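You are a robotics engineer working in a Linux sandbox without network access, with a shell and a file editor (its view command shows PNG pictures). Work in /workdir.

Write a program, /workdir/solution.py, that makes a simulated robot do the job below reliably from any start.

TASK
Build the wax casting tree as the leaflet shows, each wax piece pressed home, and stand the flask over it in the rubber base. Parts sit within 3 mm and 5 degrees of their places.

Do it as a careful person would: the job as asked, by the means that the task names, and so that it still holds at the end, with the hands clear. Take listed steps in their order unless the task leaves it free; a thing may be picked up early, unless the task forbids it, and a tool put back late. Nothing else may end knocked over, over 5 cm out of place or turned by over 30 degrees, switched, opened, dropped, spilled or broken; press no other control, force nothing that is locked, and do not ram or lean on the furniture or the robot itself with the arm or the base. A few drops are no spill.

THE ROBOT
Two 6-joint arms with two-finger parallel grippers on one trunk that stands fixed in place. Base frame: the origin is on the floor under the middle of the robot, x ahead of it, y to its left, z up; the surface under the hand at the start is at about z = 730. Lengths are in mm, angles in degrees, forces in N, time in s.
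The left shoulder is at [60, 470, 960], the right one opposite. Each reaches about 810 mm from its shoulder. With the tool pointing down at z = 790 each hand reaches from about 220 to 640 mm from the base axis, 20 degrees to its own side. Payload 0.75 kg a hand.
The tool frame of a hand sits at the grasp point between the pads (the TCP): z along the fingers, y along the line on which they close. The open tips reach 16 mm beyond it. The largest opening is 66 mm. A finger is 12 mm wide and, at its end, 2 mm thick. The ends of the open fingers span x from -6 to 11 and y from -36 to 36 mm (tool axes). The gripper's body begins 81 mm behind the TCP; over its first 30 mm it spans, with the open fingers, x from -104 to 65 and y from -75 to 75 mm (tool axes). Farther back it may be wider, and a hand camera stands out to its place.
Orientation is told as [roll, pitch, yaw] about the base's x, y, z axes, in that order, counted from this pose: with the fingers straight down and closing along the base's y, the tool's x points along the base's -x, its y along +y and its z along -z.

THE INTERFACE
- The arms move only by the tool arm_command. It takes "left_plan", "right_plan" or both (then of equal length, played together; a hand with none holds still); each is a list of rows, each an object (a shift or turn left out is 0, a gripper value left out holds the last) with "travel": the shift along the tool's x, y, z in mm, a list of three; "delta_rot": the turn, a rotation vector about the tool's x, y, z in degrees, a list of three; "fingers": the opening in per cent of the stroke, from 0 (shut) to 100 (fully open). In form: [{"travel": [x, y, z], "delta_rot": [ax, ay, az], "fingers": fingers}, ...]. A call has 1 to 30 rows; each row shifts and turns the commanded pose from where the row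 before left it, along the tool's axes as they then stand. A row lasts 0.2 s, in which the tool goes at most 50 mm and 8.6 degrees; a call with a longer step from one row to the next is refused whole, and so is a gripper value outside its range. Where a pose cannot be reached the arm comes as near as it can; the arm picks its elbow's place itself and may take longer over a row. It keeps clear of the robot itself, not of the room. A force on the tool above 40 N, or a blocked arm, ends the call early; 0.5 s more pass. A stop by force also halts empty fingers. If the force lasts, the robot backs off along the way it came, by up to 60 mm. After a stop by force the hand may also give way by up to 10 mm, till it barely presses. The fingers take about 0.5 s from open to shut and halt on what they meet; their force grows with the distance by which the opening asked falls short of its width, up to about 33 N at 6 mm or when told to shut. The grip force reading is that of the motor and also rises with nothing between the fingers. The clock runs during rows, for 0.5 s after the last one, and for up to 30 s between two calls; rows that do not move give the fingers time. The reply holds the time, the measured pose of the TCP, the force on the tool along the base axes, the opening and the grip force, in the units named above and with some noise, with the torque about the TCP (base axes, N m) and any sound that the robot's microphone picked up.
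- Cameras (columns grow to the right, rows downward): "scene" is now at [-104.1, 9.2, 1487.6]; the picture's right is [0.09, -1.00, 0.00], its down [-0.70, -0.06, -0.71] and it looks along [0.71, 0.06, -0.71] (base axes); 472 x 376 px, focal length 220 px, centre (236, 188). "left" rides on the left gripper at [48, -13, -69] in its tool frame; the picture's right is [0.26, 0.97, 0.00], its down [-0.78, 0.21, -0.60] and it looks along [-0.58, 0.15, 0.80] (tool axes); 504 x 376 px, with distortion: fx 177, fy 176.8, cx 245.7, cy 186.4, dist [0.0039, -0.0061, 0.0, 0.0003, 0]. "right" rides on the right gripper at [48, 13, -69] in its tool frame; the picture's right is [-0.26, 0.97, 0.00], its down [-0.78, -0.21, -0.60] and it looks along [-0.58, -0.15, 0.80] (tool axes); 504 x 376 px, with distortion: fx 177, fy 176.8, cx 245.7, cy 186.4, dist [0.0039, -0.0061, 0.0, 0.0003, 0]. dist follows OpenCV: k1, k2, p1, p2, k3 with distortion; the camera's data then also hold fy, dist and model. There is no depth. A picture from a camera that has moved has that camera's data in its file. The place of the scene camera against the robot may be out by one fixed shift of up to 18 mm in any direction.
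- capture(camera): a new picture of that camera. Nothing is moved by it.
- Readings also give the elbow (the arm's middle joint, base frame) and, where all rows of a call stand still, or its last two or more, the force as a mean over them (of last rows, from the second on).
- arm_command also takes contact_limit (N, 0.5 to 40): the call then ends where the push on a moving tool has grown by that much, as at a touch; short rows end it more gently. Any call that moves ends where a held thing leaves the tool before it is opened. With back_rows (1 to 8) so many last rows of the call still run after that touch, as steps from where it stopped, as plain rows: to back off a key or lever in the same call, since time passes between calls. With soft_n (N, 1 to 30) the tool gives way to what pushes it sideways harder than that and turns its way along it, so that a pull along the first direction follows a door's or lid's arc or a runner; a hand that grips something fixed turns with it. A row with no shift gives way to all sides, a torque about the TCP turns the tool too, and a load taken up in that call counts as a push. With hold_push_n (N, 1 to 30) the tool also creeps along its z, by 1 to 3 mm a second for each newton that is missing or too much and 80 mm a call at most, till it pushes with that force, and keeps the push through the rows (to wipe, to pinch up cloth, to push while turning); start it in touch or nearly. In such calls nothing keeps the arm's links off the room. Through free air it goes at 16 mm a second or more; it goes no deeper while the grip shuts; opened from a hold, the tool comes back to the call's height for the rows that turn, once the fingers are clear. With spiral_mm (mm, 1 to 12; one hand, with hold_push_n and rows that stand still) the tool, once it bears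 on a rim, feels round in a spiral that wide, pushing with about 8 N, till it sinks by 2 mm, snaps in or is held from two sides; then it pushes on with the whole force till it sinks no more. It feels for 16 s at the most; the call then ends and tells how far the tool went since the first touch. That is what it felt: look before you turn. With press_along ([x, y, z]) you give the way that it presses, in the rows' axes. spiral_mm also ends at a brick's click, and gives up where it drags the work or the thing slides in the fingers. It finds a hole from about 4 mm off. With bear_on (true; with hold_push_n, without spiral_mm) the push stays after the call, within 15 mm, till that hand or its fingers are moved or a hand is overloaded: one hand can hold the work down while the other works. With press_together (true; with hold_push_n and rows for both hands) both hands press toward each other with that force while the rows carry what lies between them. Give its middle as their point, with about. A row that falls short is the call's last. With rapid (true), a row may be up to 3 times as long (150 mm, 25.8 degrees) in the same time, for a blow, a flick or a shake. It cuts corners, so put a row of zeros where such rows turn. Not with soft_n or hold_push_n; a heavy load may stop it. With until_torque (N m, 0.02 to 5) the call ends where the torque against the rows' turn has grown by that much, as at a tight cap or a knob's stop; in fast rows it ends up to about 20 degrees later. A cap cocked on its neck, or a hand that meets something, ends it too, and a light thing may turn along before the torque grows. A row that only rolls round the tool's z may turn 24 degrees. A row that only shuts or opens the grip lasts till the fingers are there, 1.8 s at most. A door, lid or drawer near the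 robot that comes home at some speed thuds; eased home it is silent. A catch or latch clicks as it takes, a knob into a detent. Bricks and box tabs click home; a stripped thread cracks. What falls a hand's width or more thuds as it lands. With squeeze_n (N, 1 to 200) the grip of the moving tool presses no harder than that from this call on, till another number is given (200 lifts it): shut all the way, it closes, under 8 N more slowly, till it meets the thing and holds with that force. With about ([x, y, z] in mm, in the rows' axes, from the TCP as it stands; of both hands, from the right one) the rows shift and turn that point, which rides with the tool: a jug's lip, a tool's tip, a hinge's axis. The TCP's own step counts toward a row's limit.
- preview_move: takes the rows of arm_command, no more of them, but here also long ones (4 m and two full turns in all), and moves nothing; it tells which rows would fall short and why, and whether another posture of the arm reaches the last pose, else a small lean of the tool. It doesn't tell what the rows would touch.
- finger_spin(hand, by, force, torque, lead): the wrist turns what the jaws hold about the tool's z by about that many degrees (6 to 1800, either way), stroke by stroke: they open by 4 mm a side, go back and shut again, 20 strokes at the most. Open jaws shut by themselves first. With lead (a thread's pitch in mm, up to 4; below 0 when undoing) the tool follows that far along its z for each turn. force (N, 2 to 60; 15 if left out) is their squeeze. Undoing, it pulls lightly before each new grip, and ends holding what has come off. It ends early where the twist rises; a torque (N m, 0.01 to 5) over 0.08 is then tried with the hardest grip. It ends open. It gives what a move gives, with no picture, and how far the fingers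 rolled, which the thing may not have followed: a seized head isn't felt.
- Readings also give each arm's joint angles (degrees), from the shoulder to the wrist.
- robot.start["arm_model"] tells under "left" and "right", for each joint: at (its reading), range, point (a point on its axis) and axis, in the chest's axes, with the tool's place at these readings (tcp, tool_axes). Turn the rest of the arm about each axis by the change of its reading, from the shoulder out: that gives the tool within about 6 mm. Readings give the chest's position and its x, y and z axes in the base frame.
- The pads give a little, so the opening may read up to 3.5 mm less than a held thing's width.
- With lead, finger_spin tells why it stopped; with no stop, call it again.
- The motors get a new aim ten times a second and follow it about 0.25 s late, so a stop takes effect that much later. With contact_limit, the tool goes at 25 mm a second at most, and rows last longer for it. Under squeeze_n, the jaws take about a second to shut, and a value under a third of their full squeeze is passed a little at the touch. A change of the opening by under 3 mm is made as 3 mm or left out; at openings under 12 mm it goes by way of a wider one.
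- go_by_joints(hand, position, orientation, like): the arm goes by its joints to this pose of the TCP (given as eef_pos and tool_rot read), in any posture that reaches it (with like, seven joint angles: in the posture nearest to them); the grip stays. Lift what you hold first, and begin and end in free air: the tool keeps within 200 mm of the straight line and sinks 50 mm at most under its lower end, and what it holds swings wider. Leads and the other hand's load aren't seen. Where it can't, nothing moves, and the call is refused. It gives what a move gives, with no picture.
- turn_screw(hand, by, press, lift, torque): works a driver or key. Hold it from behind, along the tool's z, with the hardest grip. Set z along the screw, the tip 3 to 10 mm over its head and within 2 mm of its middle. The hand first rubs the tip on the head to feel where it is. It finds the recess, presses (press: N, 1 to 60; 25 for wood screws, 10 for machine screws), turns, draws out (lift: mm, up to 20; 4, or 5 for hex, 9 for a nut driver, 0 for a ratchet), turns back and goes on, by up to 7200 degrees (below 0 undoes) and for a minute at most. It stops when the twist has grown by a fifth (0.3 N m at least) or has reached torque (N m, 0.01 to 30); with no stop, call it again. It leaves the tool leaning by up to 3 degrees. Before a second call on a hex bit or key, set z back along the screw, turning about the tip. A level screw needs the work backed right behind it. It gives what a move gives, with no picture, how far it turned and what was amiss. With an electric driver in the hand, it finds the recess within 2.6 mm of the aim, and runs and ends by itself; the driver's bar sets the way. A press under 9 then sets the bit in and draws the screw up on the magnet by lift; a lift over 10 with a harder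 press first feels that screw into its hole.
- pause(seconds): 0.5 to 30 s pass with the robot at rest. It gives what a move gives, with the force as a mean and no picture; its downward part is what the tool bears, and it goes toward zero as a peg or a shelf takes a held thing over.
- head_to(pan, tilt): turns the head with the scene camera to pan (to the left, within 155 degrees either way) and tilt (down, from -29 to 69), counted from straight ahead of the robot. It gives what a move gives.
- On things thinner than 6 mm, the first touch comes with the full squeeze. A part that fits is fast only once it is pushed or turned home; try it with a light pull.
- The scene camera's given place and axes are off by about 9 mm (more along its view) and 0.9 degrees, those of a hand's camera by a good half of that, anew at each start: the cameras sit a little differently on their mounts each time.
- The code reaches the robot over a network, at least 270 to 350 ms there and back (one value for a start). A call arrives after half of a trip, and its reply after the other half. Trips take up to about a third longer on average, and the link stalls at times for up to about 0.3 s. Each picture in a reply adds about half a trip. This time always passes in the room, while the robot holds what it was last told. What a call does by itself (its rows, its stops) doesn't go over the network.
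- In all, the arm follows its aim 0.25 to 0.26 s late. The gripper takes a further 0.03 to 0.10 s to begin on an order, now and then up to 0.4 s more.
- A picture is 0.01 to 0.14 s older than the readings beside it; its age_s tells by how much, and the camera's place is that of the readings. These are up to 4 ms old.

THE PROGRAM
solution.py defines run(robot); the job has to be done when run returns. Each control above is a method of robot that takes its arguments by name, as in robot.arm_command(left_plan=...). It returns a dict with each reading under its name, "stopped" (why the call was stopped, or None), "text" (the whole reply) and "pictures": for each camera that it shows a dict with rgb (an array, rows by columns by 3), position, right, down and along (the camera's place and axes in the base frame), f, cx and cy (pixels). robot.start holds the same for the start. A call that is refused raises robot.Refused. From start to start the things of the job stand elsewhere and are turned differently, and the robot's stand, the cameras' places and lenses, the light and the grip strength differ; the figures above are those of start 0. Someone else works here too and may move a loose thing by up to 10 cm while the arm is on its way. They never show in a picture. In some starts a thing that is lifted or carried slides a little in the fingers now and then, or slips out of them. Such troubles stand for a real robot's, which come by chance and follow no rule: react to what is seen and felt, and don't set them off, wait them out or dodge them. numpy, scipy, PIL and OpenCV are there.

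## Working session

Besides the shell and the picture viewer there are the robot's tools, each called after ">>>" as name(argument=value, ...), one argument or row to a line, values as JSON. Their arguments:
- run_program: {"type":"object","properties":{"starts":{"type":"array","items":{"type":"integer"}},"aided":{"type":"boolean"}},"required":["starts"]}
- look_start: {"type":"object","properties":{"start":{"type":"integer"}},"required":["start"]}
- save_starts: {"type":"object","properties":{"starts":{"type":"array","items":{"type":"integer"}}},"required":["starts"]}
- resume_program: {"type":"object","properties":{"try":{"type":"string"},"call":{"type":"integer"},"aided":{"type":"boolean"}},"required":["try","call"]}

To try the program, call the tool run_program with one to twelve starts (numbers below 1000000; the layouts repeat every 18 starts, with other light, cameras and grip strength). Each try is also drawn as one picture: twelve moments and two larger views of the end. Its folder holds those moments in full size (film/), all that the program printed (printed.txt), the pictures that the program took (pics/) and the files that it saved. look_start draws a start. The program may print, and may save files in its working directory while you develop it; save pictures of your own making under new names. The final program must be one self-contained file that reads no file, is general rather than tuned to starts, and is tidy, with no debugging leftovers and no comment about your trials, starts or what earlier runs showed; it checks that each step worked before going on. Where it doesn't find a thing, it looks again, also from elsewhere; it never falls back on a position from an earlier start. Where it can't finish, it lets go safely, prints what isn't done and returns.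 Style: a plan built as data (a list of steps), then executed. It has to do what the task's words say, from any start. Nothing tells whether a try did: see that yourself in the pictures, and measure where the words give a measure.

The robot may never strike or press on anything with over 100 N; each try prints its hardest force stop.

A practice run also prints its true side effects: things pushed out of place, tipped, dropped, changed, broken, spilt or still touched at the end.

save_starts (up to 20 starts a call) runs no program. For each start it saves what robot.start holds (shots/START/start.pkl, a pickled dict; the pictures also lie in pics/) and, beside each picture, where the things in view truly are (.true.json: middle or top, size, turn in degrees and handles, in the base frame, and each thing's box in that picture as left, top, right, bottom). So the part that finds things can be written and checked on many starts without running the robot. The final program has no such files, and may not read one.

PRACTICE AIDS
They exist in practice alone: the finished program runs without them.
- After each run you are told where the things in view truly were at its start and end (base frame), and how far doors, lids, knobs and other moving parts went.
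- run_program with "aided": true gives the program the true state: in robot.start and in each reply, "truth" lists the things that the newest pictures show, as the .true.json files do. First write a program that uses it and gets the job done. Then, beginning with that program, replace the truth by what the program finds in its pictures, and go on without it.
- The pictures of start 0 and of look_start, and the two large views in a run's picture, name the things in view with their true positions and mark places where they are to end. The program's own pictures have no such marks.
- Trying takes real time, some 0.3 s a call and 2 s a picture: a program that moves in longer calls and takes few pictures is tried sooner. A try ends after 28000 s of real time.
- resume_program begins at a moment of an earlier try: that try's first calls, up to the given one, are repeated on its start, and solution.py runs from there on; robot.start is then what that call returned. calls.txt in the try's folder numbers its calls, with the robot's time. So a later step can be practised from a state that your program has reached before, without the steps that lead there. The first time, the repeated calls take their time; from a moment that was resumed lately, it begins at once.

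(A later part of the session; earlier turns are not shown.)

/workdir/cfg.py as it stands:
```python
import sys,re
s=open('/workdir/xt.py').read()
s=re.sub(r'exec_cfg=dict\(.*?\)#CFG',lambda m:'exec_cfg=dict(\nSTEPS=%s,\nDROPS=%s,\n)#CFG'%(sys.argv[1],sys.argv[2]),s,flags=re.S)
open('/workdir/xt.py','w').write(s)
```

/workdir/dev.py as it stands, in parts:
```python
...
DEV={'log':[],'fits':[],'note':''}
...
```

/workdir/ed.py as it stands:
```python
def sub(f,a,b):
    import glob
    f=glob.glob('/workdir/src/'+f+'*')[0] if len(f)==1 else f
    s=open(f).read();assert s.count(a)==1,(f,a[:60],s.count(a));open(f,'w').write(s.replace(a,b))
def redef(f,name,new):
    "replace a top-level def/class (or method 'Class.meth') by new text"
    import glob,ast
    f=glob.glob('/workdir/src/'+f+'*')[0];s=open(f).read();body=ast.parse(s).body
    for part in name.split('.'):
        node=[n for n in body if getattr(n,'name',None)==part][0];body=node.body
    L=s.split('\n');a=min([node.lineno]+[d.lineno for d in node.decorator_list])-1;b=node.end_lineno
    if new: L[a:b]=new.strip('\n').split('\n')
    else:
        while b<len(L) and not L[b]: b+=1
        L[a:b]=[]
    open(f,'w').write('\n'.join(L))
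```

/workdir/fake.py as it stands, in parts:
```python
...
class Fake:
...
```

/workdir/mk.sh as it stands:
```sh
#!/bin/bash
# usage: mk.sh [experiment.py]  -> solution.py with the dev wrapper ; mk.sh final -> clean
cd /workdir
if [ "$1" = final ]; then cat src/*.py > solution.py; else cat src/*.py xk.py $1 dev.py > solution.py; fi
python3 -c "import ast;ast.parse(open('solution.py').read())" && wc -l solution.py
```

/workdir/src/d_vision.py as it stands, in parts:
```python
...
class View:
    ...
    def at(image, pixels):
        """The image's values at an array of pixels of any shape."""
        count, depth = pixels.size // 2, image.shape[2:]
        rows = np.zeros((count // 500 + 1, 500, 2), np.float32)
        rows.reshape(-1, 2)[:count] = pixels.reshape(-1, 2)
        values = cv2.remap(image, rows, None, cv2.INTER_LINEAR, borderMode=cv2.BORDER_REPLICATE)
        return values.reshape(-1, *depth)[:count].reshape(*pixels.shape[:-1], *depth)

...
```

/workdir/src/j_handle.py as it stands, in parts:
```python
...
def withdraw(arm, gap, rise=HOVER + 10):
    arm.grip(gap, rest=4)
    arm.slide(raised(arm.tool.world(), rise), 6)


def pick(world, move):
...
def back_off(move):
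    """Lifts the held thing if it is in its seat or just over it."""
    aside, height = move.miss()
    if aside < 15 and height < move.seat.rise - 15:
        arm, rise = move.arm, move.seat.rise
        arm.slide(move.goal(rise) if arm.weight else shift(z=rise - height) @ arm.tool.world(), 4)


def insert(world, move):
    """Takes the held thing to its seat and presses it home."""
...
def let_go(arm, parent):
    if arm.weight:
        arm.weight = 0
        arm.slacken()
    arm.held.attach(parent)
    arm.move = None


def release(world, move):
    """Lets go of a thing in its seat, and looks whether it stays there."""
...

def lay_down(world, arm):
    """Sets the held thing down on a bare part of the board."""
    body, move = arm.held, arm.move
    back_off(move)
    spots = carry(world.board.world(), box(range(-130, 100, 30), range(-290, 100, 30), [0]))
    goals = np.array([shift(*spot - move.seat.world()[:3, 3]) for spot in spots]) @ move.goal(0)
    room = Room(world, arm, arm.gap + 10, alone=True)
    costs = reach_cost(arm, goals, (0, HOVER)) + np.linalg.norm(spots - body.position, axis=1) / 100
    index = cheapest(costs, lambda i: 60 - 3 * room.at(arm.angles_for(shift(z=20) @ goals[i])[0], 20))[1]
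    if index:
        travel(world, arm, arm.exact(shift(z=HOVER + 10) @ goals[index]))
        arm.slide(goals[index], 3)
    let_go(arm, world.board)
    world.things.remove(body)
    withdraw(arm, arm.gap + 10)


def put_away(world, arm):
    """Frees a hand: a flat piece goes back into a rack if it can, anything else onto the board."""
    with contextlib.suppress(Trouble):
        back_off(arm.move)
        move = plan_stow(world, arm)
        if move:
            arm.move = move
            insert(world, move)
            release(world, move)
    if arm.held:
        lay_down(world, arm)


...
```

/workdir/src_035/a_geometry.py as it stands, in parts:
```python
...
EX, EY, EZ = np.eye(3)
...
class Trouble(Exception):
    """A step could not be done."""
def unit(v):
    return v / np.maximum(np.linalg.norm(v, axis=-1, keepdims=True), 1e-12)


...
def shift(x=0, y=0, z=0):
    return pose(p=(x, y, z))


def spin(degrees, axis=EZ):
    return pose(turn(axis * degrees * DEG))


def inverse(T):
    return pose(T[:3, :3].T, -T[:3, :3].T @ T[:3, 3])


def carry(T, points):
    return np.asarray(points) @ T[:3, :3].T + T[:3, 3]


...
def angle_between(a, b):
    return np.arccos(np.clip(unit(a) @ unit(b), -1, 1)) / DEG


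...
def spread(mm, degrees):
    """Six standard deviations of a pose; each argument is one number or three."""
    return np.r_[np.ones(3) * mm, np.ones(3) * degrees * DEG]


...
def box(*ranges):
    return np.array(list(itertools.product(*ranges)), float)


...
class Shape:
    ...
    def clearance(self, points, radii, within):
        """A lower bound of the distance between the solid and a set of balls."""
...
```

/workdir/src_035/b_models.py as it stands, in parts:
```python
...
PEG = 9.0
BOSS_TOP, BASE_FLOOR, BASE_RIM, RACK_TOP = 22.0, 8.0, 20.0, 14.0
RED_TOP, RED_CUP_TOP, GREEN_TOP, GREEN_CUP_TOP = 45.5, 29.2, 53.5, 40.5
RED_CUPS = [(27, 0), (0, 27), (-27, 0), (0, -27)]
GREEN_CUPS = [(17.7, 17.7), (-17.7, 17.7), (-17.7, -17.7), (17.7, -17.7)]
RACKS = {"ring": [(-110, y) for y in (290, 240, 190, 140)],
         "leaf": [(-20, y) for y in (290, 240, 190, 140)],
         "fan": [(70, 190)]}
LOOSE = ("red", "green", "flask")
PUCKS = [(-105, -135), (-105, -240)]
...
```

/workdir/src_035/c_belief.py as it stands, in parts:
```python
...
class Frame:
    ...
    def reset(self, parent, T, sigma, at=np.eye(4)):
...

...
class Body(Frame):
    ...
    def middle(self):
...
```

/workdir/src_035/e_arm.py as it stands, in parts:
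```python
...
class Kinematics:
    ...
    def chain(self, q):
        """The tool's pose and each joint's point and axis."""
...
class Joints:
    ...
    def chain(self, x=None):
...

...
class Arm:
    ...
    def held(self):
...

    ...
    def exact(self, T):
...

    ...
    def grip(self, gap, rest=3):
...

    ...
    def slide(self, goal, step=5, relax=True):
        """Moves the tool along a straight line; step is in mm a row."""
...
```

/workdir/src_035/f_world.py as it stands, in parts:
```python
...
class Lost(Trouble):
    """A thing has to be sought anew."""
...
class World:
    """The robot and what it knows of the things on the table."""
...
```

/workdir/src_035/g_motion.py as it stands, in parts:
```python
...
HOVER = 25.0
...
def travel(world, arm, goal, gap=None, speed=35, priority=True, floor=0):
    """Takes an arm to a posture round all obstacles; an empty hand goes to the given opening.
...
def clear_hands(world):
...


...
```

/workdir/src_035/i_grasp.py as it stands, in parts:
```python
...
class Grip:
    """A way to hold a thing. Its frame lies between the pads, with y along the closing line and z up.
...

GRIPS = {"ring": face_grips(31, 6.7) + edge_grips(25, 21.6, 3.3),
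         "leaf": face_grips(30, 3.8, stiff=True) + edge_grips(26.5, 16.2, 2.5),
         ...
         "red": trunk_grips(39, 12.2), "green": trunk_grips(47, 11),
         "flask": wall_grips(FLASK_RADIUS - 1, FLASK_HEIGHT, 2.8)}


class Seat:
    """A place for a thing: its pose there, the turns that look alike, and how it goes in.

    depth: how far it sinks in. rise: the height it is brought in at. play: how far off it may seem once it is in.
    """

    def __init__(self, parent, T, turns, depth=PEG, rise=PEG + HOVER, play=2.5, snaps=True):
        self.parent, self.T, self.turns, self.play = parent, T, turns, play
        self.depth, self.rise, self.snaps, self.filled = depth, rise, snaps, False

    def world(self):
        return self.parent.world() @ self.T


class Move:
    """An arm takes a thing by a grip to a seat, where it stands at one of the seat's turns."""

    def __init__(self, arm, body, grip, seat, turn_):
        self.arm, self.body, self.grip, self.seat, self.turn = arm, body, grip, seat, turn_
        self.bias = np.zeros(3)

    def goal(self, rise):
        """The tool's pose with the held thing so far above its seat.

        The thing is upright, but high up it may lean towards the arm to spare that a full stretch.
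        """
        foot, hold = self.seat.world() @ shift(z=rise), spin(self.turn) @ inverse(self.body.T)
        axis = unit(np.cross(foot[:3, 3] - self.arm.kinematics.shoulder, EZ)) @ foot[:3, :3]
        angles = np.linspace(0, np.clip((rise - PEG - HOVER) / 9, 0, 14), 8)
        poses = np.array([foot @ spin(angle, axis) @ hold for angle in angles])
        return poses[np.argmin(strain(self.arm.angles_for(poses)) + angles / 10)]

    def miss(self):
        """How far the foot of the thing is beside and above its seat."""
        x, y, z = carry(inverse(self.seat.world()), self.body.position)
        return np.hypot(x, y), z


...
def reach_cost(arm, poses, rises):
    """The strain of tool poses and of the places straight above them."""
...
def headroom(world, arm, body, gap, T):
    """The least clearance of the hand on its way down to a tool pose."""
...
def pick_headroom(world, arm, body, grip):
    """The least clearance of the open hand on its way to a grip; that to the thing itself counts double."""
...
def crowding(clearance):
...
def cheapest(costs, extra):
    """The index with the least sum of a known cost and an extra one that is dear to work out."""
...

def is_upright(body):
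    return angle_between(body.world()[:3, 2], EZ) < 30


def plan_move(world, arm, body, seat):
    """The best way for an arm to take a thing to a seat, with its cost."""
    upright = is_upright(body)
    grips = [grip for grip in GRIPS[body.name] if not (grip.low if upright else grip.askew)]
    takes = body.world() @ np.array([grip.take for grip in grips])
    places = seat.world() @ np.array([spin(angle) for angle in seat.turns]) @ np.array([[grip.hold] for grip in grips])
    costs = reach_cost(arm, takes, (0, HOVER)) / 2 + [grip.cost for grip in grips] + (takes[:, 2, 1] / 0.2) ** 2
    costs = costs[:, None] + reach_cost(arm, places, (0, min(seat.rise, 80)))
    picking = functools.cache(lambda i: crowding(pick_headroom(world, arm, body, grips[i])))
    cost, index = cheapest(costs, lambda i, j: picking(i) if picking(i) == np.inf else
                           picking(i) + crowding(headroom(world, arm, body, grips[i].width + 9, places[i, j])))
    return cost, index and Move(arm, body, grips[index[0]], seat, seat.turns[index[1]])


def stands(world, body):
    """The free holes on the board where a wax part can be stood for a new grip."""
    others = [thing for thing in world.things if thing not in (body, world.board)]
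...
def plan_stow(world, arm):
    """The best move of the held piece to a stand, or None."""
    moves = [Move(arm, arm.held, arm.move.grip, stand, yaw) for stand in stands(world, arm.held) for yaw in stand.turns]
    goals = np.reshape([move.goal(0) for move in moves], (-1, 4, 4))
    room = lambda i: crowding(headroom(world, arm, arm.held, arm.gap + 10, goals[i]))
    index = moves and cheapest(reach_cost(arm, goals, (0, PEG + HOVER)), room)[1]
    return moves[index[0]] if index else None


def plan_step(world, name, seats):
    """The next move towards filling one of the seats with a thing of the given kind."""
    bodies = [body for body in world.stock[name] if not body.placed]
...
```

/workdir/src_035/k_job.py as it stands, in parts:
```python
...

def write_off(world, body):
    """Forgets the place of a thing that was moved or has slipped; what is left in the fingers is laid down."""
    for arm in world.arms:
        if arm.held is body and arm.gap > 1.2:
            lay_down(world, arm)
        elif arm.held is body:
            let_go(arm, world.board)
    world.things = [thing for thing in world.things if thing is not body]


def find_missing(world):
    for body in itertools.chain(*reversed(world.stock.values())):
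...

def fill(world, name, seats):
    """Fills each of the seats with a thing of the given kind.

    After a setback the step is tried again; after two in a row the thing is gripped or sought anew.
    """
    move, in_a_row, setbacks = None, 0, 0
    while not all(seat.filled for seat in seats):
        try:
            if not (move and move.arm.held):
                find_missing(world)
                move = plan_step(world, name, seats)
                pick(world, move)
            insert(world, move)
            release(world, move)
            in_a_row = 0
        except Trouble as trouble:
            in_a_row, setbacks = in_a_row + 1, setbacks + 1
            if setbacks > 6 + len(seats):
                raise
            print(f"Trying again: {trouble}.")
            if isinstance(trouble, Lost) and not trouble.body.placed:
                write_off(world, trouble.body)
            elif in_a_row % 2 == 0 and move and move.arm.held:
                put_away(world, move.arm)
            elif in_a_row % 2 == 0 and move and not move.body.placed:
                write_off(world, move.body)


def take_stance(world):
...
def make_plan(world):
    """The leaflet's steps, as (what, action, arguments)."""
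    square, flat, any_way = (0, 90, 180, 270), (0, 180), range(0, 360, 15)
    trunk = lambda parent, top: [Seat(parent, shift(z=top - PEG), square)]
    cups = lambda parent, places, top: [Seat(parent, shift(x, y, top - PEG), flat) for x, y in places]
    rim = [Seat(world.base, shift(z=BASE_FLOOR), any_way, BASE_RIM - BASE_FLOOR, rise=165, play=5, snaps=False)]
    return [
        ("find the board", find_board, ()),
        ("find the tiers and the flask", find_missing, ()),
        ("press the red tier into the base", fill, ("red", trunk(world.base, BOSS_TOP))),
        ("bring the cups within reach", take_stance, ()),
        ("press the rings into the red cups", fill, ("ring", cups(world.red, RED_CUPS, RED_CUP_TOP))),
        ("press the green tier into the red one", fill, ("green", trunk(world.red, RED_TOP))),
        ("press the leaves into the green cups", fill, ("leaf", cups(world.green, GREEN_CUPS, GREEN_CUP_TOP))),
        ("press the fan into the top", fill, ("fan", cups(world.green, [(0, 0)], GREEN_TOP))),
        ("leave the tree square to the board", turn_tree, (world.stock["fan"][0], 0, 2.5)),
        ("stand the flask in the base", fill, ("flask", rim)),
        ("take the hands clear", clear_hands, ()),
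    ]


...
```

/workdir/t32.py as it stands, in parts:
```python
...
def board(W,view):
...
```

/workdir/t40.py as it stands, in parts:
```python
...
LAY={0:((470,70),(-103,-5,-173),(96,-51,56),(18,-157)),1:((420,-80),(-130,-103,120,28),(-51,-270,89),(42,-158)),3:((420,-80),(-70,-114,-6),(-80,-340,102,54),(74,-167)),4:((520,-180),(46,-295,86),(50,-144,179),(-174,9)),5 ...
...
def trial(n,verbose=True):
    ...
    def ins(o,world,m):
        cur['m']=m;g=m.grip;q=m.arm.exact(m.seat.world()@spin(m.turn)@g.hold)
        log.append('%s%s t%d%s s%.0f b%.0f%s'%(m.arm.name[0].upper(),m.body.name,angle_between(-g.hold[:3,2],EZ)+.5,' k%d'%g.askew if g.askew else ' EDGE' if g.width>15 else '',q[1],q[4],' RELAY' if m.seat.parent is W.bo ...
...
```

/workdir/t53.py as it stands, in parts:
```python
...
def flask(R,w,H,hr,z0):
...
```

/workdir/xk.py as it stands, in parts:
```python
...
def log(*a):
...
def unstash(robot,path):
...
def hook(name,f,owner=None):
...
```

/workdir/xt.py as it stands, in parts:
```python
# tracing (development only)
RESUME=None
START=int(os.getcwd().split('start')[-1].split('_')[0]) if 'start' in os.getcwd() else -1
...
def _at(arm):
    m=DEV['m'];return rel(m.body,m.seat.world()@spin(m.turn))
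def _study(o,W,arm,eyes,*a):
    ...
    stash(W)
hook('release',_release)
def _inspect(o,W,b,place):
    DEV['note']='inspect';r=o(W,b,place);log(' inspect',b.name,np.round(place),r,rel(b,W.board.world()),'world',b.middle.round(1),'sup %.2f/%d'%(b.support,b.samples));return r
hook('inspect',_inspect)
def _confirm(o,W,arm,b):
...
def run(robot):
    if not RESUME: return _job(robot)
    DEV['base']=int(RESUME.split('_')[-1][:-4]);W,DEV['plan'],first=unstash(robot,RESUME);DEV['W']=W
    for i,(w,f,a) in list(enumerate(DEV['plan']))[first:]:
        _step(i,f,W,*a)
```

```bash
cd /workdir && python3 cfg.py "{}" "{}" && cp -r src src_038 && cat > e15.py <<'EOF'
from ed import *
sub('a','''def inverse(T):''','''def spins(*angles):
    return np.array([spin(angle) for angle in angles])


def inverse(T):''')
sub('i','''GRIPS = {"ring"''','''def cup_grips(cups, top):
    return [Grip(shift(x, y, top - 4) @ spin(side), tilt, 10.2, 22, 10, (1, 50, 50))
            for x, y in cups for side, tilt in box(range(0, 360, 15), range(65, 140, 15))]


GRIPS = {"ring"''')
sub('i','''FLASK_HEIGHT, 2.8)}
''','''FLASK_HEIGHT, 2.8)}
# These only serve to turn a tier over.
CUP_GRIPS = {"red": cup_grips(RED_CUPS, RED_CUP_TOP), "green": cup_grips(GREEN_CUPS, GREEN_CUP_TOP)}
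# A tier comes to rest on its peg and two cups if it is set down at this lean, after this turn about its trunk.
RESTS = {"red": (48, 45), "green": (56, 0)}
SQUARE, FLAT = spins(0, 90, 180, 270), spins(0, 180)
''')
redef('i','Seat','''
class Seat:
    """A place for a thing: its frame, the attitudes that the thing may take in it, and how it goes in.

    depth: how far it sinks in; 0 on the bare board. rise: the height it is brought in at.
    play: how far off it may seem once it is in.
    """

    def __init__(self, parent, T, attitudes, depth=PEG, rise=PEG + HOVER, play=2.5, snaps=True):
        self.parent, self.T, self.attitudes, self.play = parent, T, attitudes, play
        self.depth, self.rise, self.snaps, self.filled = depth, rise, snaps, False

    def world(self):
        return self.parent.world() @ self.T
''')
sub('i','''where it stands at one of the seat's turns."""

    def __init__(self, arm, body, grip, seat, turn_):
        self.arm, self.body, self.grip, self.seat, self.turn = arm, body, grip, seat, turn_''','''where it stands in one of the seat's attitudes."""

    def __init__(self, arm, body, grip, seat, attitude):
        self.arm, self.body, self.grip, self.seat, self.attitude = arm, body, grip, seat, attitude''')
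sub('i',"spin(self.turn) @ inverse(self.body.T)","self.attitude @ inverse(self.body.T)")
sub('i',"        The thing is upright, but high up it may lean towards the arm to spare that a full stretch.","        High up, the thing may lean towards the arm to spare that a full stretch.")
redef('i','is_upright','''
def slant(body):
    return angle_between(body.world()[:3, 2], EZ)
''')
redef('i','plan_move','''
def plan_move(world, arm, body, seat):
    """The best way for an arm to take a thing to a seat, with its cost."""
    upright = slant(body) < 30
    grips = [grip for grip in GRIPS[body.name] if not (grip.low if upright else grip.askew)]
    grips += [] if seat.depth else CUP_GRIPS.get(body.name, [])
    takes = body.world() @ np.array([grip.take for grip in grips])
    costs = reach_cost(arm, takes, (0, HOVER)) / 2 + [grip.cost for grip in grips] + (takes[:, 2, 1] / 0.2) ** 2
    best = np.argsort(costs)[:150]
    grips, places = [grips[i] for i in best], seat.world() @ seat.attitudes @ np.array([[grips[i].hold] for i in best])
    costs = costs[best, None] + reach_cost(arm, places, (0, min(seat.rise, 80)))
    picking = functools.cache(lambda i: crowding(pick_headroom(world, arm, body, grips[i])))
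    cost, index = cheapest(costs, lambda i, j: picking(i) if picking(i) == np.inf else
                           picking(i) + crowding(headroom(world, arm, body, grips[i].width + 9, places[i, j])))
    return cost, index and Move(arm, body, grips[index[0]], seat, seat.attitudes[index[1]])
''')
redef('i','stands','''
def neighbours(world, body):
    """The middles on the board and the radii of all things but one."""
    others = [thing for thing in world.things if thing not in (body, world.board)]
    middles = carry(inverse(world.board.world()), [thing.middle for thing in others])[:, :2]
    return middles, np.array([thing.shape.half[1] for thing in others])


def stands(world, body):
    """The free holes on the board where a wax part can be stood for a new grip."""
    middles, radii = neighbours(world, body)
    if body.name in RACKS:
        yaws = (0, -20, 20) if slant(body) < 30 else (0, -20, 20, -45, 45, 90)
        holes, attitudes = itertools.chain(*RACKS.values()), FLAT
    else:
        holes, yaws, attitudes = [] if body is world.flask else PUCKS, (0,), SQUARE
    return [Seat(world.board, shift(x, y, RACK_TOP - PEG) @ spin(yaw), attitudes, snaps=False) for x, y in holes
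            if (cdist([(x, y)], middles) > radii + body.shape.half[1] + 3).all() for yaw in yaws]


def clearings(world, body):
    """Some of the roomiest spots on the bare board, where a thing can be set down."""
    tilt, turn_ = RESTS.get(body.name, (0, 0))
    rest = spin(tilt, EY) @ spin(turn_)
    corners = carry(rest, body.shape.corners)
    rest = shift(-corners[:, 0].mean(), 0, 1.5 - corners[:, 2].min()) @ rest
    attitudes = (spins(*range(0, 360, 30))[:, None] @ rest @ SQUARE[:4 if tilt else 1]).reshape(-1, 4, 4)
    middles, radii = neighbours(world, body)
    spots = box(range(-120, 90, 20), range(-270, 70, 20))
    spots = spots[cdist(spots, PUCKS).min(1) > body.shape.half[1] + 25]
    room = (cdist(spots, middles) - radii).min(1) + world.rng.uniform(0, 40, len(spots))
    return [Seat(world.board, shift(x, y), attitudes, depth=0, snaps=False) for x, y in spots[np.argsort(-room)[::3][:8]]]
''')
redef('i','plan_stow','''
def plan_stow(world, arm, seats):
    """The best move of the held thing to one of the seats, or None."""
    moves = [Move(arm, arm.held, arm.move.grip, seat, attitude) for seat in seats for attitude in seat.attitudes]
    goals = np.reshape([move.seat.world() @ move.attitude @ inverse(arm.held.T) for move in moves], (-1, 4, 4))
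    room = lambda i: crowding(headroom(world, arm, arm.held, arm.gap + 10, goals[i]))
    index = moves and cheapest(reach_cost(arm, goals, (0, PEG + HOVER)), room)[1]
    return moves[index[0]] if index else None


def plan_rescue(world, body, seat):
    """A move that sets a thing down in a handier way, or clears another one out of its way; or None."""
    def urgency(thing):
        if thing is body:
            return 0 if slant(body) > 110 else 100
        return cdist([thing.middle[:2]], [body.middle[:2], seat.world()[:2, 3]]).min() - thing.shape.half[1]

    loose = [thing for thing in world.things if thing.name in LOOSE and not thing.placed and urgency(thing) <= 100]
    for thing in sorted(loose, key=urgency):
        for spot in clearings(world, thing):
            cost, move = min((plan_move(world, arm, thing, spot) for arm in world.arms), key=by_cost)
            if cost < 60:
                return move
    return None
''')
sub('i','''            return move
    raise Lost(bodies[0], "cannot be taken to its place")''','''            return move
    move = plan_rescue(world, bodies[0], seats[0])
    if not move:
        raise Lost(bodies[0], "cannot be taken to its place")
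    return move''')
redef('j','lay_down','''
def set_down(world, move):
    """Leaves the held thing on the bare board; how it has come to rest is still to be seen."""
    arm, body = move.arm, move.body
    travel(world, arm, arm.exact(move.goal(move.seat.rise)))
    arm.slide(move.goal(0), 3)
    let_go(arm, world.board)
    withdraw(arm, arm.gap + 10)
    forget(world, body)


def forget(world, body):
    """Takes the hands clear of a thing whose place is in doubt, and strikes it off the known things."""
    with contextlib.suppress(Trouble):
        clear_hands(world)
    world.things = [thing for thing in world.things if thing is not body]


def deliver(world, move):
    if move.seat.depth:
        insert(world, move)
        release(world, move)
    else:
        set_down(world, move)
''')
redef('j','put_away','''
def put_away(world, arm, places=(stands, clearings)):
    """Frees a hand: what it holds goes into a hole of the board if it can, or else onto the bare board."""
    for seats in places:
        with contextlib.suppress(Trouble):
            if arm.held:
                back_off(arm.move)
                move = plan_stow(world, arm, seats(world, arm.held))
                if move:
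                    arm.move = move
                    deliver(world, move)
    if arm.held:
        raise Trouble(f"the {arm.held.name} cannot be put down")
''')
redef('k','write_off','''
def write_off(world, body):
    """Forgets the place of a thing that was moved or has slipped; what is left in the fingers is set down."""
    for arm in world.arms:
        if arm.held is body and arm.gap > 1.2:
            put_away(world, arm, [clearings])
        elif arm.held is body:
            let_go(arm, world.board)
            world.things.remove(body)
    forget(world, body)
''')
redef('k','fill','''
def fill(world, name, seats):
    """Fills each of the seats with a thing of the given kind.

    After a setback the step is tried again; after two in a row the thing is gripped or sought anew.
    """
    move, setbacks = None, 0
    for _ in range(8 + 3 * len(seats)):
        try:
            if not (move and move.arm.held):
                find_missing(world)
                move = plan_step(world, name, seats)
                pick(world, move)
            deliver(world, move.arm.move)
            setbacks = 0
        except Trouble as trouble:
            print(f"Setback: {trouble}.")
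            setbacks += 1
            if isinstance(trouble, Lost) and not trouble.body.placed:
                write_off(world, trouble.body)
            elif setbacks % 2 == 0 and move and move.arm.held:
                put_away(world, move.arm)
            elif setbacks % 2 == 0 and move and not move.body.placed:
                write_off(world, move.body)
        if all(seat.filled for seat in seats):
            return
    raise Trouble("too many setbacks")
''')
sub('k','''    square, flat, any_way = (0, 90, 180, 270), (0, 180), range(0, 360, 15)
    trunk = lambda parent, top: [Seat(parent, shift(z=top - PEG), square)]
    cups = lambda parent, places, top: [Seat(parent, shift(x, y, top - PEG), flat) for x, y in places]
''','''    trunk = lambda parent, top: [Seat(parent, shift(z=top - PEG), SQUARE)]
    cups = lambda parent, places, top: [Seat(parent, shift(x, y, top - PEG), FLAT) for x, y in places]
    any_way = spins(*range(0, 360, 15))
''')
sub('xt.py',"m.seat.world()@spin(m.turn))","m.seat.world()@m.attitude)")
sub('t40.py',"m.seat.world()@spin(m.turn)@g.hold","m.seat.world()@m.attitude@g.hold")
EOF
python3 e15.py && grep -n "is_upright\|\.turns\|lay_down\|\.turn\b" src/* xt.py dev.py; cat fake.py | cut -c1-200; grep -n "def fit" -A62 src/d_vision.py
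```

```text
# offline stand-in for the robot: kinematics + friction bands only, no pictures
from env import *
from tools import load
class Fake:
    class Refused(Exception): pass
    def __init__(s,n):
        s.start=S=load(n);s.K={h:Kinematics(S['arm_model'][h],np.array(S['chest position'])) for h in('left','right')}
        s.C={h:toolpose(S,h) for h in s.K};s.q={h:s.K[h].polish(np.array(S[h+'_joint angles'])[JOINTS],s.C[h]) for h in s.K};s.c={h:s.q[h].copy() for h in s.K}
        s.gap={h:66. for h in s.K};s.t=0;s.calls=s.pics=0;s.W=None;s.width=lambda h:0;s.after=lambda h:None
        s.mount={h:inverse(s.C[h])@picture_pose(S['pictures'][h]) for h in s.K};s.worst=(99,)
    def reply(s):
        r={'stopped':None,'text':'','time_s':s.t}
        for h,K in s.K.items():
            T,P,A=K.chain(s.q[h]);r[h+'_eef_pos']=T[:3,3];r[h+'_tool_rot']=Rotation.from_matrix(T[:3,:3]@TOOL_DOWN.T).as_euler('xyz',degrees=True)
            a=np.zeros(7);a[JOINTS]=s.q[h];r[h+'_joint angles']=a;r[h+'_finger_gap']=s.gap[h];r[h+'_grasp_force']=0
            w=np.linalg.solve(np.c_[np.cross(A,P[4]-P)/1000,A],-FRICTION_SHOWN*STIFFNESS*(s.c[h]-s.q[h]));r[h+'_force']=w[:3];r[h+'_torque']=w[3:]
        return r
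    def arm_command(s,left_plan=None,right_plan=None,**k):
        h='left' if left_plan else 'right';rows=left_plan or right_plan;assert len(rows)<=30;K=s.K[h]
        for row in rows:
            tv,dr=np.array(row.get('travel',[0]*3)),np.array(row.get('delta_rot',[0]*3));assert np.linalg.norm(tv)<=50 and np.linalg.norm(dr)<=8.6
            s.C[h]=s.C[h]@twist(np.r_[tv,dr*DEG]);s.c[h]=K.polish(s.c[h],s.C[h],4);s.q[h]=np.clip(s.q[h],s.c[h]-BAND[1],s.c[h]-BAND[0])
            if 'fingers' in row: s.gap[h]=max(row['fingers']*.66,s.width(h) if row['fingers']<5 else 0)
        dt=len(rows)*.2+.9;s.t+=dt;s.calls+=1;s.q[h]=s.c[h]+(s.q[h]-s.c[h])*np.exp(-1.5/CREEP)
        r=s.reply();r['heard']=s.after(h);return r
    def pause(s,seconds): s.t+=seconds;return s.reply()
    def head_to(s,**k): return s.reply()
    def capture(s,camera):
        s.pics+=1;s.t+=1;p=dict(s.start['pictures'][camera])
        if camera!='scene':
            T=s.K[camera].forward(s.q[camera])@s.mount[camera];p.update(position=T[:3,3],right=T[:3,0],down=T[:3,1],along=T[:3,2])
        return {'pictures':{camera:p}}
178:    def fit(self, wanted, scene, rng, needed=()):
179-        """Updates the belief from this picture; nothing changes unless the needed bodies are found."""
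180-        belief = self.camera.belief
181-        count = len(belief.P)
182-        for body in wanted:
183-            body.support = body.samples = 0
184-        outlines = self.outlines(wanted, scene)
185-        if not outlines:
186-            return not needed
187-        root, own = belief.root(), self.camera.jacobian()
188-        gains = {body: adjoint(inverse(body.world())) @ (body.jacobian() - own) @ root for body in wanted}
189-        state = self.search(outlines, [gains[o.body] for o in outlines], rng)
190-        slack = {body: np.zeros(7) for body in wanted}
191-        for round_, reach in enumerate((3.5, 3, 2.5, 2, 1.5, 1.5, 1.5)):
192-            x = root @ state
193-            if round_ in (0, 3):
194-                outlines = self.outlines(wanted, scene, x)
195-            camera, terms = inverse(self.camera.world(x)), []
196-            H, g = np.eye(count), -state
197-            for outline in outlines:
198-                body = outline.body
199-                term = self.evidence(outline, camera @ body.world(x), slack[body], reach)
200-                if round_ < 3 or body.support > 0.25:
201-                    terms.append((body, *term))
202-            for body, A, b, floor in terms:
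203-                ease = A[:6] @ np.linalg.inv(A + np.linalg.inv(floor))
204-                H += gains[body].T @ (A[:6, :6] - ease @ A[:, :6]) @ gains[body]
205-                g = g + gains[body].T @ (b[:6] - ease @ b)
206-            step = np.linalg.solve(H, g)
207-            state = state + step
208-            for body, A, b, floor in terms:
209-                slack[body] = np.linalg.solve(A + np.linalg.inv(floor), b - A[:, :6] @ gains[body] @ step)
210-        if any(body.support < body.least for body in needed):
211-            return False
212-        belief.correct(root @ state, root @ np.linalg.solve(H, root.T))
213-        return True
214-
215-    def evidence(self, outline, T, slack, reach):
216-        """Normal equations for a body's twist and for a swelling of its outline, with their noise floor.
217-
218-        The slimmer an outline is, the less it tells of movements along the line of sight.
219-        """
220-        body = outline.body
221-        pixels, across, shifts = self.linearize(outline, T)
222-        J = np.c_[np.einsum("ni,nij->nj", across, shifts), outline.contrast.any(1)]
223-        expected = J @ slack
224-        error, worth = self.edges(pixels + across * expected[:, None], across, outline.contrast, reach)
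225-        weight = worth / (1 + (error / (0.6 * reach)) ** 2) ** 2
226-        usable, found = outline.contrast.any(1), worth * (np.abs(error) < 1)
227-        foot = found[usable & (outline.points[:, 2] < PEG + 5)]
228-        body.samples, body.support = usable.sum(), found[usable].sum() / max(usable.sum(), 1)
229-        body.footing = foot.mean() if len(foot) >= 10 and body.name in RACKS else 1
230-        weight *= min(1, np.sqrt(100 / len(weight))) / 0.6 ** 2
231-        centre = outline.points.mean(0)
232-        sight = carry(T, centre) @ T[:3, :3]
233-        depth = adjoint(shift(*centre)) @ block_diag(sight[:, None], skew(unit(sight)))
234-        floor = np.diag(np.r_[spread(np.linalg.norm(sight) * 6e-4, 0.15 if body.shape.radius < 50 else 0.03), 0.2] ** 2)
235-        floor[:6, :6] += depth @ depth.T / (np.linalg.eigvalsh(np.cov(pixels.T))[0] + 4) ** 2
236-        return J.T @ (J * weight[:, None]), J.T @ (weight * (error + expected)), floor
237-
238-
```

```bash
cd /workdir && export OMP_NUM_THREADS=1 OPENBLAS_NUM_THREADS=1 && cat > e16.py <<'EOF'
from ed import *
sub('i','''    best = np.argsort(costs)[:150]
    grips, places = [grips[i] for i in best], seat.world() @ seat.attitudes @ np.array([[grips[i].hold] for i in best])
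    costs = costs[best, None] + reach_cost(arm, places, (0, min(seat.rise, 80)))
''','''    grips, costs = list(itertools.compress(grips, costs < 120)), costs[costs < 120]
    if not grips:
        return np.inf, None
    places = seat.world() @ seat.attitudes @ np.array([[grip.hold] for grip in grips])
    costs = costs[:, None] + reach_cost(arm, places, (0, min(seat.rise, 80)))
''')
EOF
python3 e16.py; cat > t113.py <<'EOF'
# offline: random rest poses of a tier, flask nearby; how many moves until the tier is seated
from t40 import *
def rest(body,tilt,face,yaw,x,y):
    T=spin(yaw)@spin(tilt,EY)@spin(face);c=carry(T,body.shape.corners);T=shift(x-c[:,0].mean(),y-c[:,1].mean(),-c[:,2].min())@T
    return T
def setup(n):
    r=Fake(n);W=World(r);b,red,green,fl=LAY[n];W.board.T=shift(*b,739)
    for body,p in((W.red,red),(W.green,green),(W.flask,(*fl,0))):
        T=spin(p[2])@spin(p[3] if len(p)>3 else 0,unit(np.array([1,1.,0])) if body is W.red else EX);body.T=shift(p[0],p[1],-carry(T,body.shape.corners)[:,2].min()-(9 if p[0]<-190 or p[1]<-335 else 0))@T
    W.things=[W.board,W.base]+[x for v in W.stock.values() for x in v];W.fixtures+=[W.body(k,W.board,np.eye(4)) for k in('table','leaflet')]
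    clear_hands(W);return W
def overlap(W,b):
    pts=carry(b.world(),b.shape.corners[::3])+[0,0,1.5]
    return min(t.shape.clearance(carry(inverse(t.world()),pts),np.zeros(len(pts)),5) for t in W.things+W.fixtures if t is not b)<0.5 or (b is not W.flask and np.hypot(*(b.middle-W.flask.middle)[:2])<50)
rng=np.random.default_rng(int(sys.argv[1]))
for trial_ in range(int(sys.argv[2])):
    n=rng.choice(list(LAY));W=setup(n);name=rng.choice(['red','green']);b=W.stock[name][0];mode=rng.choice(['inv','inv','lie','tip','flask'])
    if name=='green': W.red.reset(W.base,shift(z=BOSS_TOP-PEG),spread(.1,.1));W.red.placed=True
    seats=[Seat(W.base,shift(z=BOSS_TOP-PEG),SQUARE)] if name=='red' else [Seat(W.red,shift(z=RED_TOP-PEG),SQUARE)]
    mv=W.flask if mode=='flask' else b;home=carry(inverse(W.board.world()),mv.middle)
    for _ in range(200):
        a=rng.uniform(0,6.28);x,y=home[:2]+rng.uniform(40,100)*np.array([np.cos(a),np.sin(a)])
        if mode=='flask': mv.T=shift(x,y)
        else: mv.T=rest(b,{'inv':137 if name=='red' else 142,'lie':90 if name=='red' else 54,'tip':38 if name=='red' else 54}[mode],45*(name=='red'),rng.uniform(0,360),x,y)
        if x<-195 or y<-345: mv.T=shift(z=-9)@mv.T
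        if not overlap(W,mv) and x>-200 and not(mode=='flask' and overlap(W,b)) and not(mode=='flask' and np.hypot(x,y)<105): break
    out=[];t0=time.time()
    for k in range(6):
        t1=time.time()
        try: m=plan_step(W,name,seats)
        except Trouble as e: out.append('FAIL');break
        out.append('%s:%s%s t%d(%.0fs)'%(m.arm.name[0],m.body.name,'' if m.seat is seats[0] else ' puck' if m.seat.depth else ' bare%s'%m.seat.T[:2,3],angle_between(-m.grip.hold[:3,2],EZ)+.5,time.time()-t1))
        if m.seat is seats[0]: break
        m.body.T=m.seat.T@m.attitude
        if not m.seat.depth and m.body is not W.flask:
            z=m.body.T[:3,2];c=carry(m.body.T,m.body.shape.middle);m.body.T=rest(m.body,38 if m.body is W.red else 54,45*(m.body is W.red),np.degrees(np.arctan2(z[1],z[0])),*c[:2])
    print(n,name,mode,np.round([x,y]),' | '.join(out),flush=True)
EOF
(timeout 500 python3 t113.py 1 40 > o1.txt 2>&1 &); timeout 500 python3 t113.py 2 40 > o2.txt 2>&1; sleep 5; cat o1.txt o2.txt
```

```text
9 green tip [-96.  48.] r:green t35(0s)
17 green lie [ -55. -256.] r:green t35(0s)
1 red flask [ -16. -172.] r:red t35(0s)
13 red tip [-144. -203.] r:red t25(0s)
7 red flask [ -10. -175.] r:red t35(0s)
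4 red inv [ -52. -286.] r:red bare[ -40. -270.] t110(0s) | r:red t35(0s)
1 green inv [ -59. -221.] r:green bare[-120. -190.] t95(1s) | r:green t35(0s)
10 red lie [-130. -100.] r:red t55(0s)
7 green tip [-92.  33.] r:green t45(0s)
16 red inv [108. -15.] r:red bare[  80. -150.] t95(0s) | r:red t35(0s)
6 red tip [ 63. -77.] r:red t55(0s)
15 red tip [  -1. -183.] r:red t35(0s)
11 red lie [  15. -242.] r:red t55(0s)
8 red tip [-194. -228.] r:red t35(0s)
6 green inv [-168.  109.] l:green bare[-120. -190.] t110(0s) | r:green t55(0s)
14 green flask [  71. -225.] l:green t35(0s)
6 red flask [  82. -235.] r:red t45(0s)
5 red lie [-105. -308.] r:red t65(0s)
8 green tip [-133.   23.] l:green t35(0s)
13 red inv [-151. -198.] r:red bare[ -40. -230.] t95(0s) | r:red t45(0s)
15 green inv [ 111. -156.] r:green bare[  80. -270.] t110(0s) | r:green t65(0s)
14 green tip [-161.  -11.] l:green t45(0s)
10 red inv [-180. -223.] r:red bare[ -40. -150.] t95(0s) | r:red t35(0s)
3 red flask [  27. -133.] r:red t35(0s)
11 green flask [-163.  -32.] r:green t35(0s)
3 green inv [ -48. -246.] r:green bare[ -60. -270.] t95(0s) | r:green t35(0s)
17 green inv [-161. -140.] r:green bare[-120. -190.] t110(0s) | r:green t45(0s)
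11 red flask [-155.  -43.] r:red t35(0s)
15 green tip [  9. -76.] r:green t45(0s)
7 green tip [-104.   21.] r:green t65(0s)
7 red inv [-137. -178.] r:red bare[  80. -130.] t95(0s) | r:red t65(0s)
15 red inv [  -9. -314.] r:red bare[ -40. -250.] t95(0s) | r:red t35(0s)
4 green inv [  61. -215.] r:green bare[ -20. -270.] t95(0s) | r:green t35(0s)
11 green inv [  92. -161.] r:green bare[  80. -270.] t110(0s) | r:green t65(0s)
11 red inv [  -6. -232.] r:red bare[ -60. -190.] t110(0s) | r:red t35(0s)
17 green tip [ -62. -153.] r:green t35(0s)
6 red flask [  77. -296.] r:red t45(0s)
17 red inv [-170. -317.] r:red bare[  60. -150.] t110(0s) | r:red t45(0s)
0 red tip [-114.   40.] l:red t35(0s)
5 green tip [-192. -101.] l:green t45(0s)
15 red inv [ -11. -282.] r:red bare[ -40. -250.] t80(1s) | r:red t35(0s)
6 green tip [-112.   88.] l:green t35(0s)
4 green inv [ 89. -91.] r:green bare[ -20. -270.] t95(0s) | r:green t35(0s)
10 green lie [-175.  -59.] r:green t35(0s)
7 red inv [-165. -274.] r:red bare[  80. -130.] t95(0s) | r:red t65(0s)
4 red lie [  30. -339.] r:red t65(0s)
17 red lie [-180. -435.] r:red t65(0s)
16 red lie [64. 98.] l:red t45(0s)
5 red lie [ -90. -314.] r:red t45(0s)
0 red flask [-56. -92.] l:red t35(0s)
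14 green inv [-159.   18.] r:green bare[-120. -190.] t125(1s) | r:green t35(0s)
14 red inv [-158. -231.] r:red bare[ -40. -170.] t95(0s) | r:red t45(0s)
15 green inv [ 11. -82.] r:green bare[  80. -270.] t95(0s) | r:green t35(0s)
1 red lie [-179. -140.] r:red t65(0s)
10 red inv [-110. -190.] r:red bare[ -40. -150.] t110(0s) | r:red t35(0s)
12 red inv [-155.   68.] l:red bare[-100.  -70.] t95(1s) | r:red t45(0s)
17 red tip [ -92. -350.] r:red t35(0s)
9 green lie [-181.   45.] r:green t35(0s)
12 green lie [  30. -302.] r:green t35(0s)
17 green tip [ -38. -179.] r:green t35(0s)
1 green flask [ 101. -223.] r:green t35(0s)
16 red inv [100. 114.] r:red bare[  80. -150.] t95(0s) | r:red t45(0s)
9 red lie [-129. -338.] r:red t35(0s)
14 red lie [ -46. -215.] r:red t65(0s)
14 red inv [-176. -220.] r:red bare[ -40. -170.] t95(0s) | r:red t45(0s)
16 green inv [-139. -216.] r:green bare[  80. -150.] t95(1s) | r:green t45(0s)
10 red inv [-137. -171.] r:red bare[ -40. -150.] t95(0s) | r:red t35(0s)
17 green inv [-151. -240.] r:green bare[-120. -190.] t95(0s) | r:green t55(0s)
6 green tip [-92. 100.] l:green t35(0s)
5 red flask [ -10. -381.] r:red t35(0s)
7 green tip [-166.   80.] r:green t65(0s)
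5 green tip [-125.  -71.] l:green t45(0s)
15 green inv [ 127. -161.] r:green bare[  80. -270.] t125(0s) | r:green t35(0s)
9 green inv [-168.  -81.] r:green bare[-120.  -70.] t110(0s) | r:green t35(0s)
3 green tip [ -77. -390.] r:green t45(0s)
0 red flask [ -13. -116.] l:red t35(0s)
4 red lie [  69. -368.] r:red t45(0s)
4 red flask [-180.  -47.] r:red t35(0s)
1 red inv [ -79. -106.] r:red bare[-100.  -70.] t95(0s) | r:red t35(0s)
16 green lie [ -81. -288.] r:green t25(0s)
```

```bash
cd /workdir && export OMP_NUM_THREADS=1 OPENBLAS_NUM_THREADS=1 && sed -e "s/mode=rng.choice(\[[^]]*\])/mode='flask'/" -e "s/home=carry(inverse(W.board.world()),mv.middle)/home=carry(inverse(W.board.world()),b.middle)/" -e "s/rng.uniform(40,100)/rng.uniform(70,90)/" t113.py > t114.py; (timeout 400 python3 t114.py 1 20 > o1.txt 2>&1 &); timeout 400 python3 t114.py 2 20 > o2.txt 2>&1; sleep 5; cat o1.txt o2.txt; grep -n "STASH\|===" runs/036_start62/trace.txt | head; sed -n 25,42p runs/036_start62/calls.txt | cut -c1-100
```

```text
9 green flask [-162.   57.] r:green t35(0s)
1 red flask [ -45. -113.] l:red t35(0s)
5 green flask [-184.   16.] r:green t35(1s)
6 green flask [-189.  -12.] l:green t35(0s)
7 green flask [-113.  -51.] r:green t45(0s)
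14 red flask [-156. -281.] r:red t35(0s)
15 red flask [  -5. -310.] r:red t35(0s)
9 red flask [-108. -342.] r:red t35(0s)
15 green flask [  91. -165.] r:green t35(0s)
17 red flask [-148. -269.] r:red t35(0s)
13 green flask [  47. -392.] r:green t35(0s)
10 green flask [-169.  -47.] l:green t35(0s)
13 green flask [ 103. -263.] r:green t35(0s)
13 red flask [-180. -326.] r:red t35(0s)
4 red flask [ -21. -340.] r:red t35(0s)
10 green flask [-107.  -69.] l:green t35(0s)
17 green flask [ -35. -259.] r:green t35(0s)
12 red flask [-82.  80.] r:red t35(1s)
14 red flask [ -39. -210.] r:red t35(0s)
17 green flask [   3. -205.] r:green t35(0s)
15 red flask [  40. -195.] r:red t35(0s)
14 green flask [-129.   71.] r:green t35(1s)
6 green flask [-166.  -21.] l:green t35(0s)
4 green flask [ -32. -129.] r:green t35(0s)
12 red flask [-78.  74.] r:red t35(1s)
8 green flask [-122.  -70.] l:green t35(0s)
9 green flask [-141.   42.] r:green t35(1s)
9 red flask [ -92. -325.] r:red t35(0s)
8 red flask [ -75. -188.] r:red t35(0s)
1 green flask [ -16. -205.] r:green t35(0s)
14 green flask [-80. -74.] r:green t35(0s)
5 red flask [ -70. -332.] r:red t45(0s)
15 green flask [  64. -157.] r:green t35(0s)
16 green flask [ -55. -296.] r:green t35(0s)
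17 red flask [ -88. -284.] r:red t35(0s)
6 red flask [ -44. -111.] r:flask bare[ -40. -270.] t20(1s) | r:red t45(0s)
13 green flask [  11. -383.] r:green t35(0s)
17 red flask [-224. -326.] r:red t55(1s)
7 red flask [-175. -138.] r:red t35(0s)
8 red flask [-169.  -94.] r:red t35(0s)
1:[0 0s] === step 0 find the board cpu 1
2:[13 35s] === step 1 find the tiers and the flask cpu 7
3:[13 35s] STASH
8:[40 138s] === step 2 press the red tier into the base cpu 22
9:[40 138s] STASH
25 72.9 s capture
26 82.0 s arm_command
27 82.4 s capture
28 89.9 s arm_command
29 90.3 s capture
30 98.8 s arm_command
31 104.5 s arm_command
32 104.9 s capture
33 111.4 s arm_command
34 111.7 s capture
35 119.7 s arm_command
36 122.5 s arm_command
37 122.9 s capture
38 131.6 s arm_command
39 137.9 s arm_command
40 138.4 s capture
41 148.2 s arm_command
42 150.7 s arm_command
```

```bash
cd /workdir && python3 - <<'EOF'
from ed import *
sub('xt.py',"W,DEV['plan'],first=unstash(robot,RESUME);DEV['W']=W\n","W,DEV['plan'],first=unstash(robot,RESUME);DEV['W']=W\n    if first<=2: make_plan(W)\n")
sub('xt.py',"RESUME=None","RESUME='/workdir/runs/036_start62/st_40.pkl'")
sub('xt.py',"hook('release',_release)","""hook('release',_release)
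def _setdown(o,W,m):
    log(' set_down',m.body.name,'to',m.seat.T[:2,3]);return o(W,m)
hook('set_down',_setdown)""")
EOF
python3 cfg.py "{62:[0,1,2,10]}" "{}"; ./mk.sh xt.py
```

```text
2357 solution.py
```

>>> resume_program(
  try="036_start62",
  call=40,
  aided=true,
)

```text
start 62: the program ran to its end; ended at 308 s after 60 calls; force stops 0; side effects: none; picture: runs/039_start62/film.png
truly, at the start (base frame, mm): steel casting flask middle [479.0, -251.0, 809.0], turned -164.0 degrees; red wax tier middle [314.0, -204.0, 762.0], turned -125.0 degrees; green wax tier middle [297.0, -40.0, 766.0], turned 145.0 degrees; beeswax ring middle [360.0, 260.0, 762.0], turned -90.0 degrees; beeswax ring middle [360.0, 210.0, 762.0], turned -90.0 degrees; beeswax ring middle [360.0, 160.0, 762.0], turned -90.0 degrees; beeswax ring middle [360.0, 110.0, 762.0], turned -90.0 degrees; beeswax leaf middle [450.0, 260.0, 765.0], turned -90.0 degrees; beeswax leaf middle [450.0, 210.0, 765.0], turned -90.0 degrees; beeswax leaf middle [450.0, 160.0, 765.0], turned -90.0 degrees; beeswax leaf middle [450.0, 110.0, 765.0], turned -90.0 degrees; beeswax fan middle [540.0, 160.0, 764.0], turned -90.0 degrees; rubber sprue base middle [470.0, -30.0, 750.0], turned -90.0 degrees; casting kit board middle [450.0, -30.0, 741.0], turned -90.0 degrees; striped cloth middle [465.0, 463.0, 757.0], its own corners [[564.0, 511.0, 748.0], [596.0, 466.0, 744.0], [375.0, 345.0, 730.0], [369.0, 514.0, 730.0]], 29% lying open; casting tree leaflet middle [728.0, 11.0, 863.0], turned -89.0 degrees
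truly, at the end (base frame, mm): steel casting flask middle [479.0, -251.0, 809.0], turned -164.0 degrees; red wax tier middle [470.0, -30.0, 774.0], turned 0.0 degrees; green wax tier middle [297.0, -40.0, 766.0], turned 146.0 degrees; beeswax ring middle [360.0, 160.0, 762.0], turned -90.0 degrees; beeswax ring middle [360.0, 110.0, 762.0], turned -90.0 degrees; beeswax leaf middle [450.0, 260.0, 765.0], turned -90.0 degrees; beeswax leaf middle [450.0, 210.0, 765.0], turned -90.0 degrees; beeswax leaf middle [450.0, 160.0, 765.0], turned -90.0 degrees; beeswax leaf middle [450.0, 110.0, 765.0], turned -90.0 degrees; beeswax fan middle [540.0, 160.0, 764.0], turned -90.0 degrees; striped cloth middle [465.0, 463.0, 757.0], its own corners [[564.0, 511.0, 748.0], [596.0, 466.0, 744.0], [375.0, 345.0, 730.0], [369.0, 514.0, 730.0]], 29% lying open; cloth box middle [400.0, 815.0, 755.0], turned -90.0 degrees
  ! call 54 None ['heard: snap']
```

```bash
cd /workdir && cat runs/039_start62/trace.txt | cut -c1-260; cat runs/039_start62/printed.txt
```

```text
[40 0s] === step 2 press the red tier into the base cpu 1
[40 0s] STASH
[40 0s] PICK right red at [ -72.3 -186.2   37.6] tilt 95 askew 0 to [ 80. -90.   0.] relay   cpu 2
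[43 153s]   confirm red sup 0.87/152 moved [ 0.2  0.5  0.1  0.  -0.1  0.3]
[45 157s]   confirm red sup 0.77/250 moved [ 0.  -0.1 -0.1 -0.  -0.1  0.2]
[47 161s]   confirm red sup 0.79/292 moved [ 0.  -0.   0.  -0.1 -0.  -0. ]
[49 166s]  shut: off [ 0.1  0.1  0.5  0.3 -0.2 -0.2] gap 9.4 F [-4. -1.  3.]
[51 169s]   study 1 sup 0.86/238 f1.00 at [  23.3  160.6  -59.8  -57.4 -128.4    6.7] sd [0.41 0.26 0.24] slip [-0.4 -0.1 -0.   0.3  0.4 -0.6]
[51 169s]  held: gap 9.4 slip [-0.4 -0.1 -0.   0.3  0.4 -0.6] F [1. 0. 1.]
[51 169s]  set_down red to [ 80. -90.]
[63 217s]  inspect red [ 80. -95.  13.] True [ 61.3 -90.6   1.2 -14.1  36.3 -43.5] world [ 541.8 -122.2  760.4] sup 0.74/246
[63 217s] PICK right red at [ 61.3 -90.6   1.2] tilt 55 askew 0 to [ 0.  0. 13.]    cpu 10
[65 225s]   confirm red sup 0.77/264 moved [ 0.2 -0.5  0.2 -0.1 -0.1 -0.2]
[67 229s]   confirm red sup 0.86/304 moved [ 0.2  0.1 -0.1  0.1 -0.2 -0.1]
[69 232s]   confirm red sup 0.89/357 moved [ 0.1 -0.2  0.  -0.1 -0.  -0.1]
[71 237s]  shut: off [-0.1 -0.7  0.1  0.  -0.  -0.2] gap 12.0 F [6. 2. 2.]
[73 240s]   study 1 sup 0.91/318 f1.00 at [ 60.8 -91.3  11.8 -14.5  36.5 -43.9] sd [0.2  0.48 0.29] slip [ 0.3 -0.1 -0.   0.2  0.4 -0.1]
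[73 240s]  held: gap 12.0 slip [ 0.3 -0.1 -0.   0.2  0.4 -0.1] F [-4. -2. -2.]
[77 259s]   observer True [-140.   94.   48.] own [-37. -91.  84.]
[79 259s]   study 11 sup 0.88/322 f1.00 at [ 0.8 -0.7 34.3 -0.5 -0.4  2.5] sd [0.15 0.18 0.13] slip [ 0.8 -0.1 -0.3  0.2  0.6  2.3]
[82 264s]   study 11 sup 0.82/319 f1.00 at [ 0.5 -1.5 17.7 -0.1  0.   0.4] sd [0.13 0.14 0.1 ] slip [ 0.8 -0.1 -0.3  0.6  0.2  2.5]
[87 273s]   lower True (-0.9 -0.5|13.8|5) (0.4 -0.3|12.3|5) (1.0 -0.2|10.7|5) (1.0 -1.4|9.2|4) (-0.4 -0.0|8.4|4)
[88 277s]   enter None 4~: (-1.7 -0.3|1.5|5) []
[91 278s]   study 11 sup 0.84/305 f1.00 at [-0.5 -0.7  1.5 -0.2 -0.2  1.2] sd [0.13 0.16 0.1 ] slip [ 0.6  0.  -0.5  0.3  0.1  3.1]
[94 285s]   push 8: (-0.1 -0.6|0.4|7) 12: (0.7 -0.6|0.1|17) 16: (0.6 -0.6|-0.8|15) ['snap']
[98 292s]   confirm red sup 0.74/348 moved [ 0.4  0.1 -0.   0.2  0.   0.4]
[98 292s]  released red at [-0.   0.1  0.   0.2  0.   0. ] sup 0.74/348 base [-0.2 -0.5 -0.   0.  -0.  -0.1]
[98 292s] STASH
[98 292s] === step 3 take the hands clear cpu 15
[98 292s] STASH
  ! call 54 None ['heard: snap']
```

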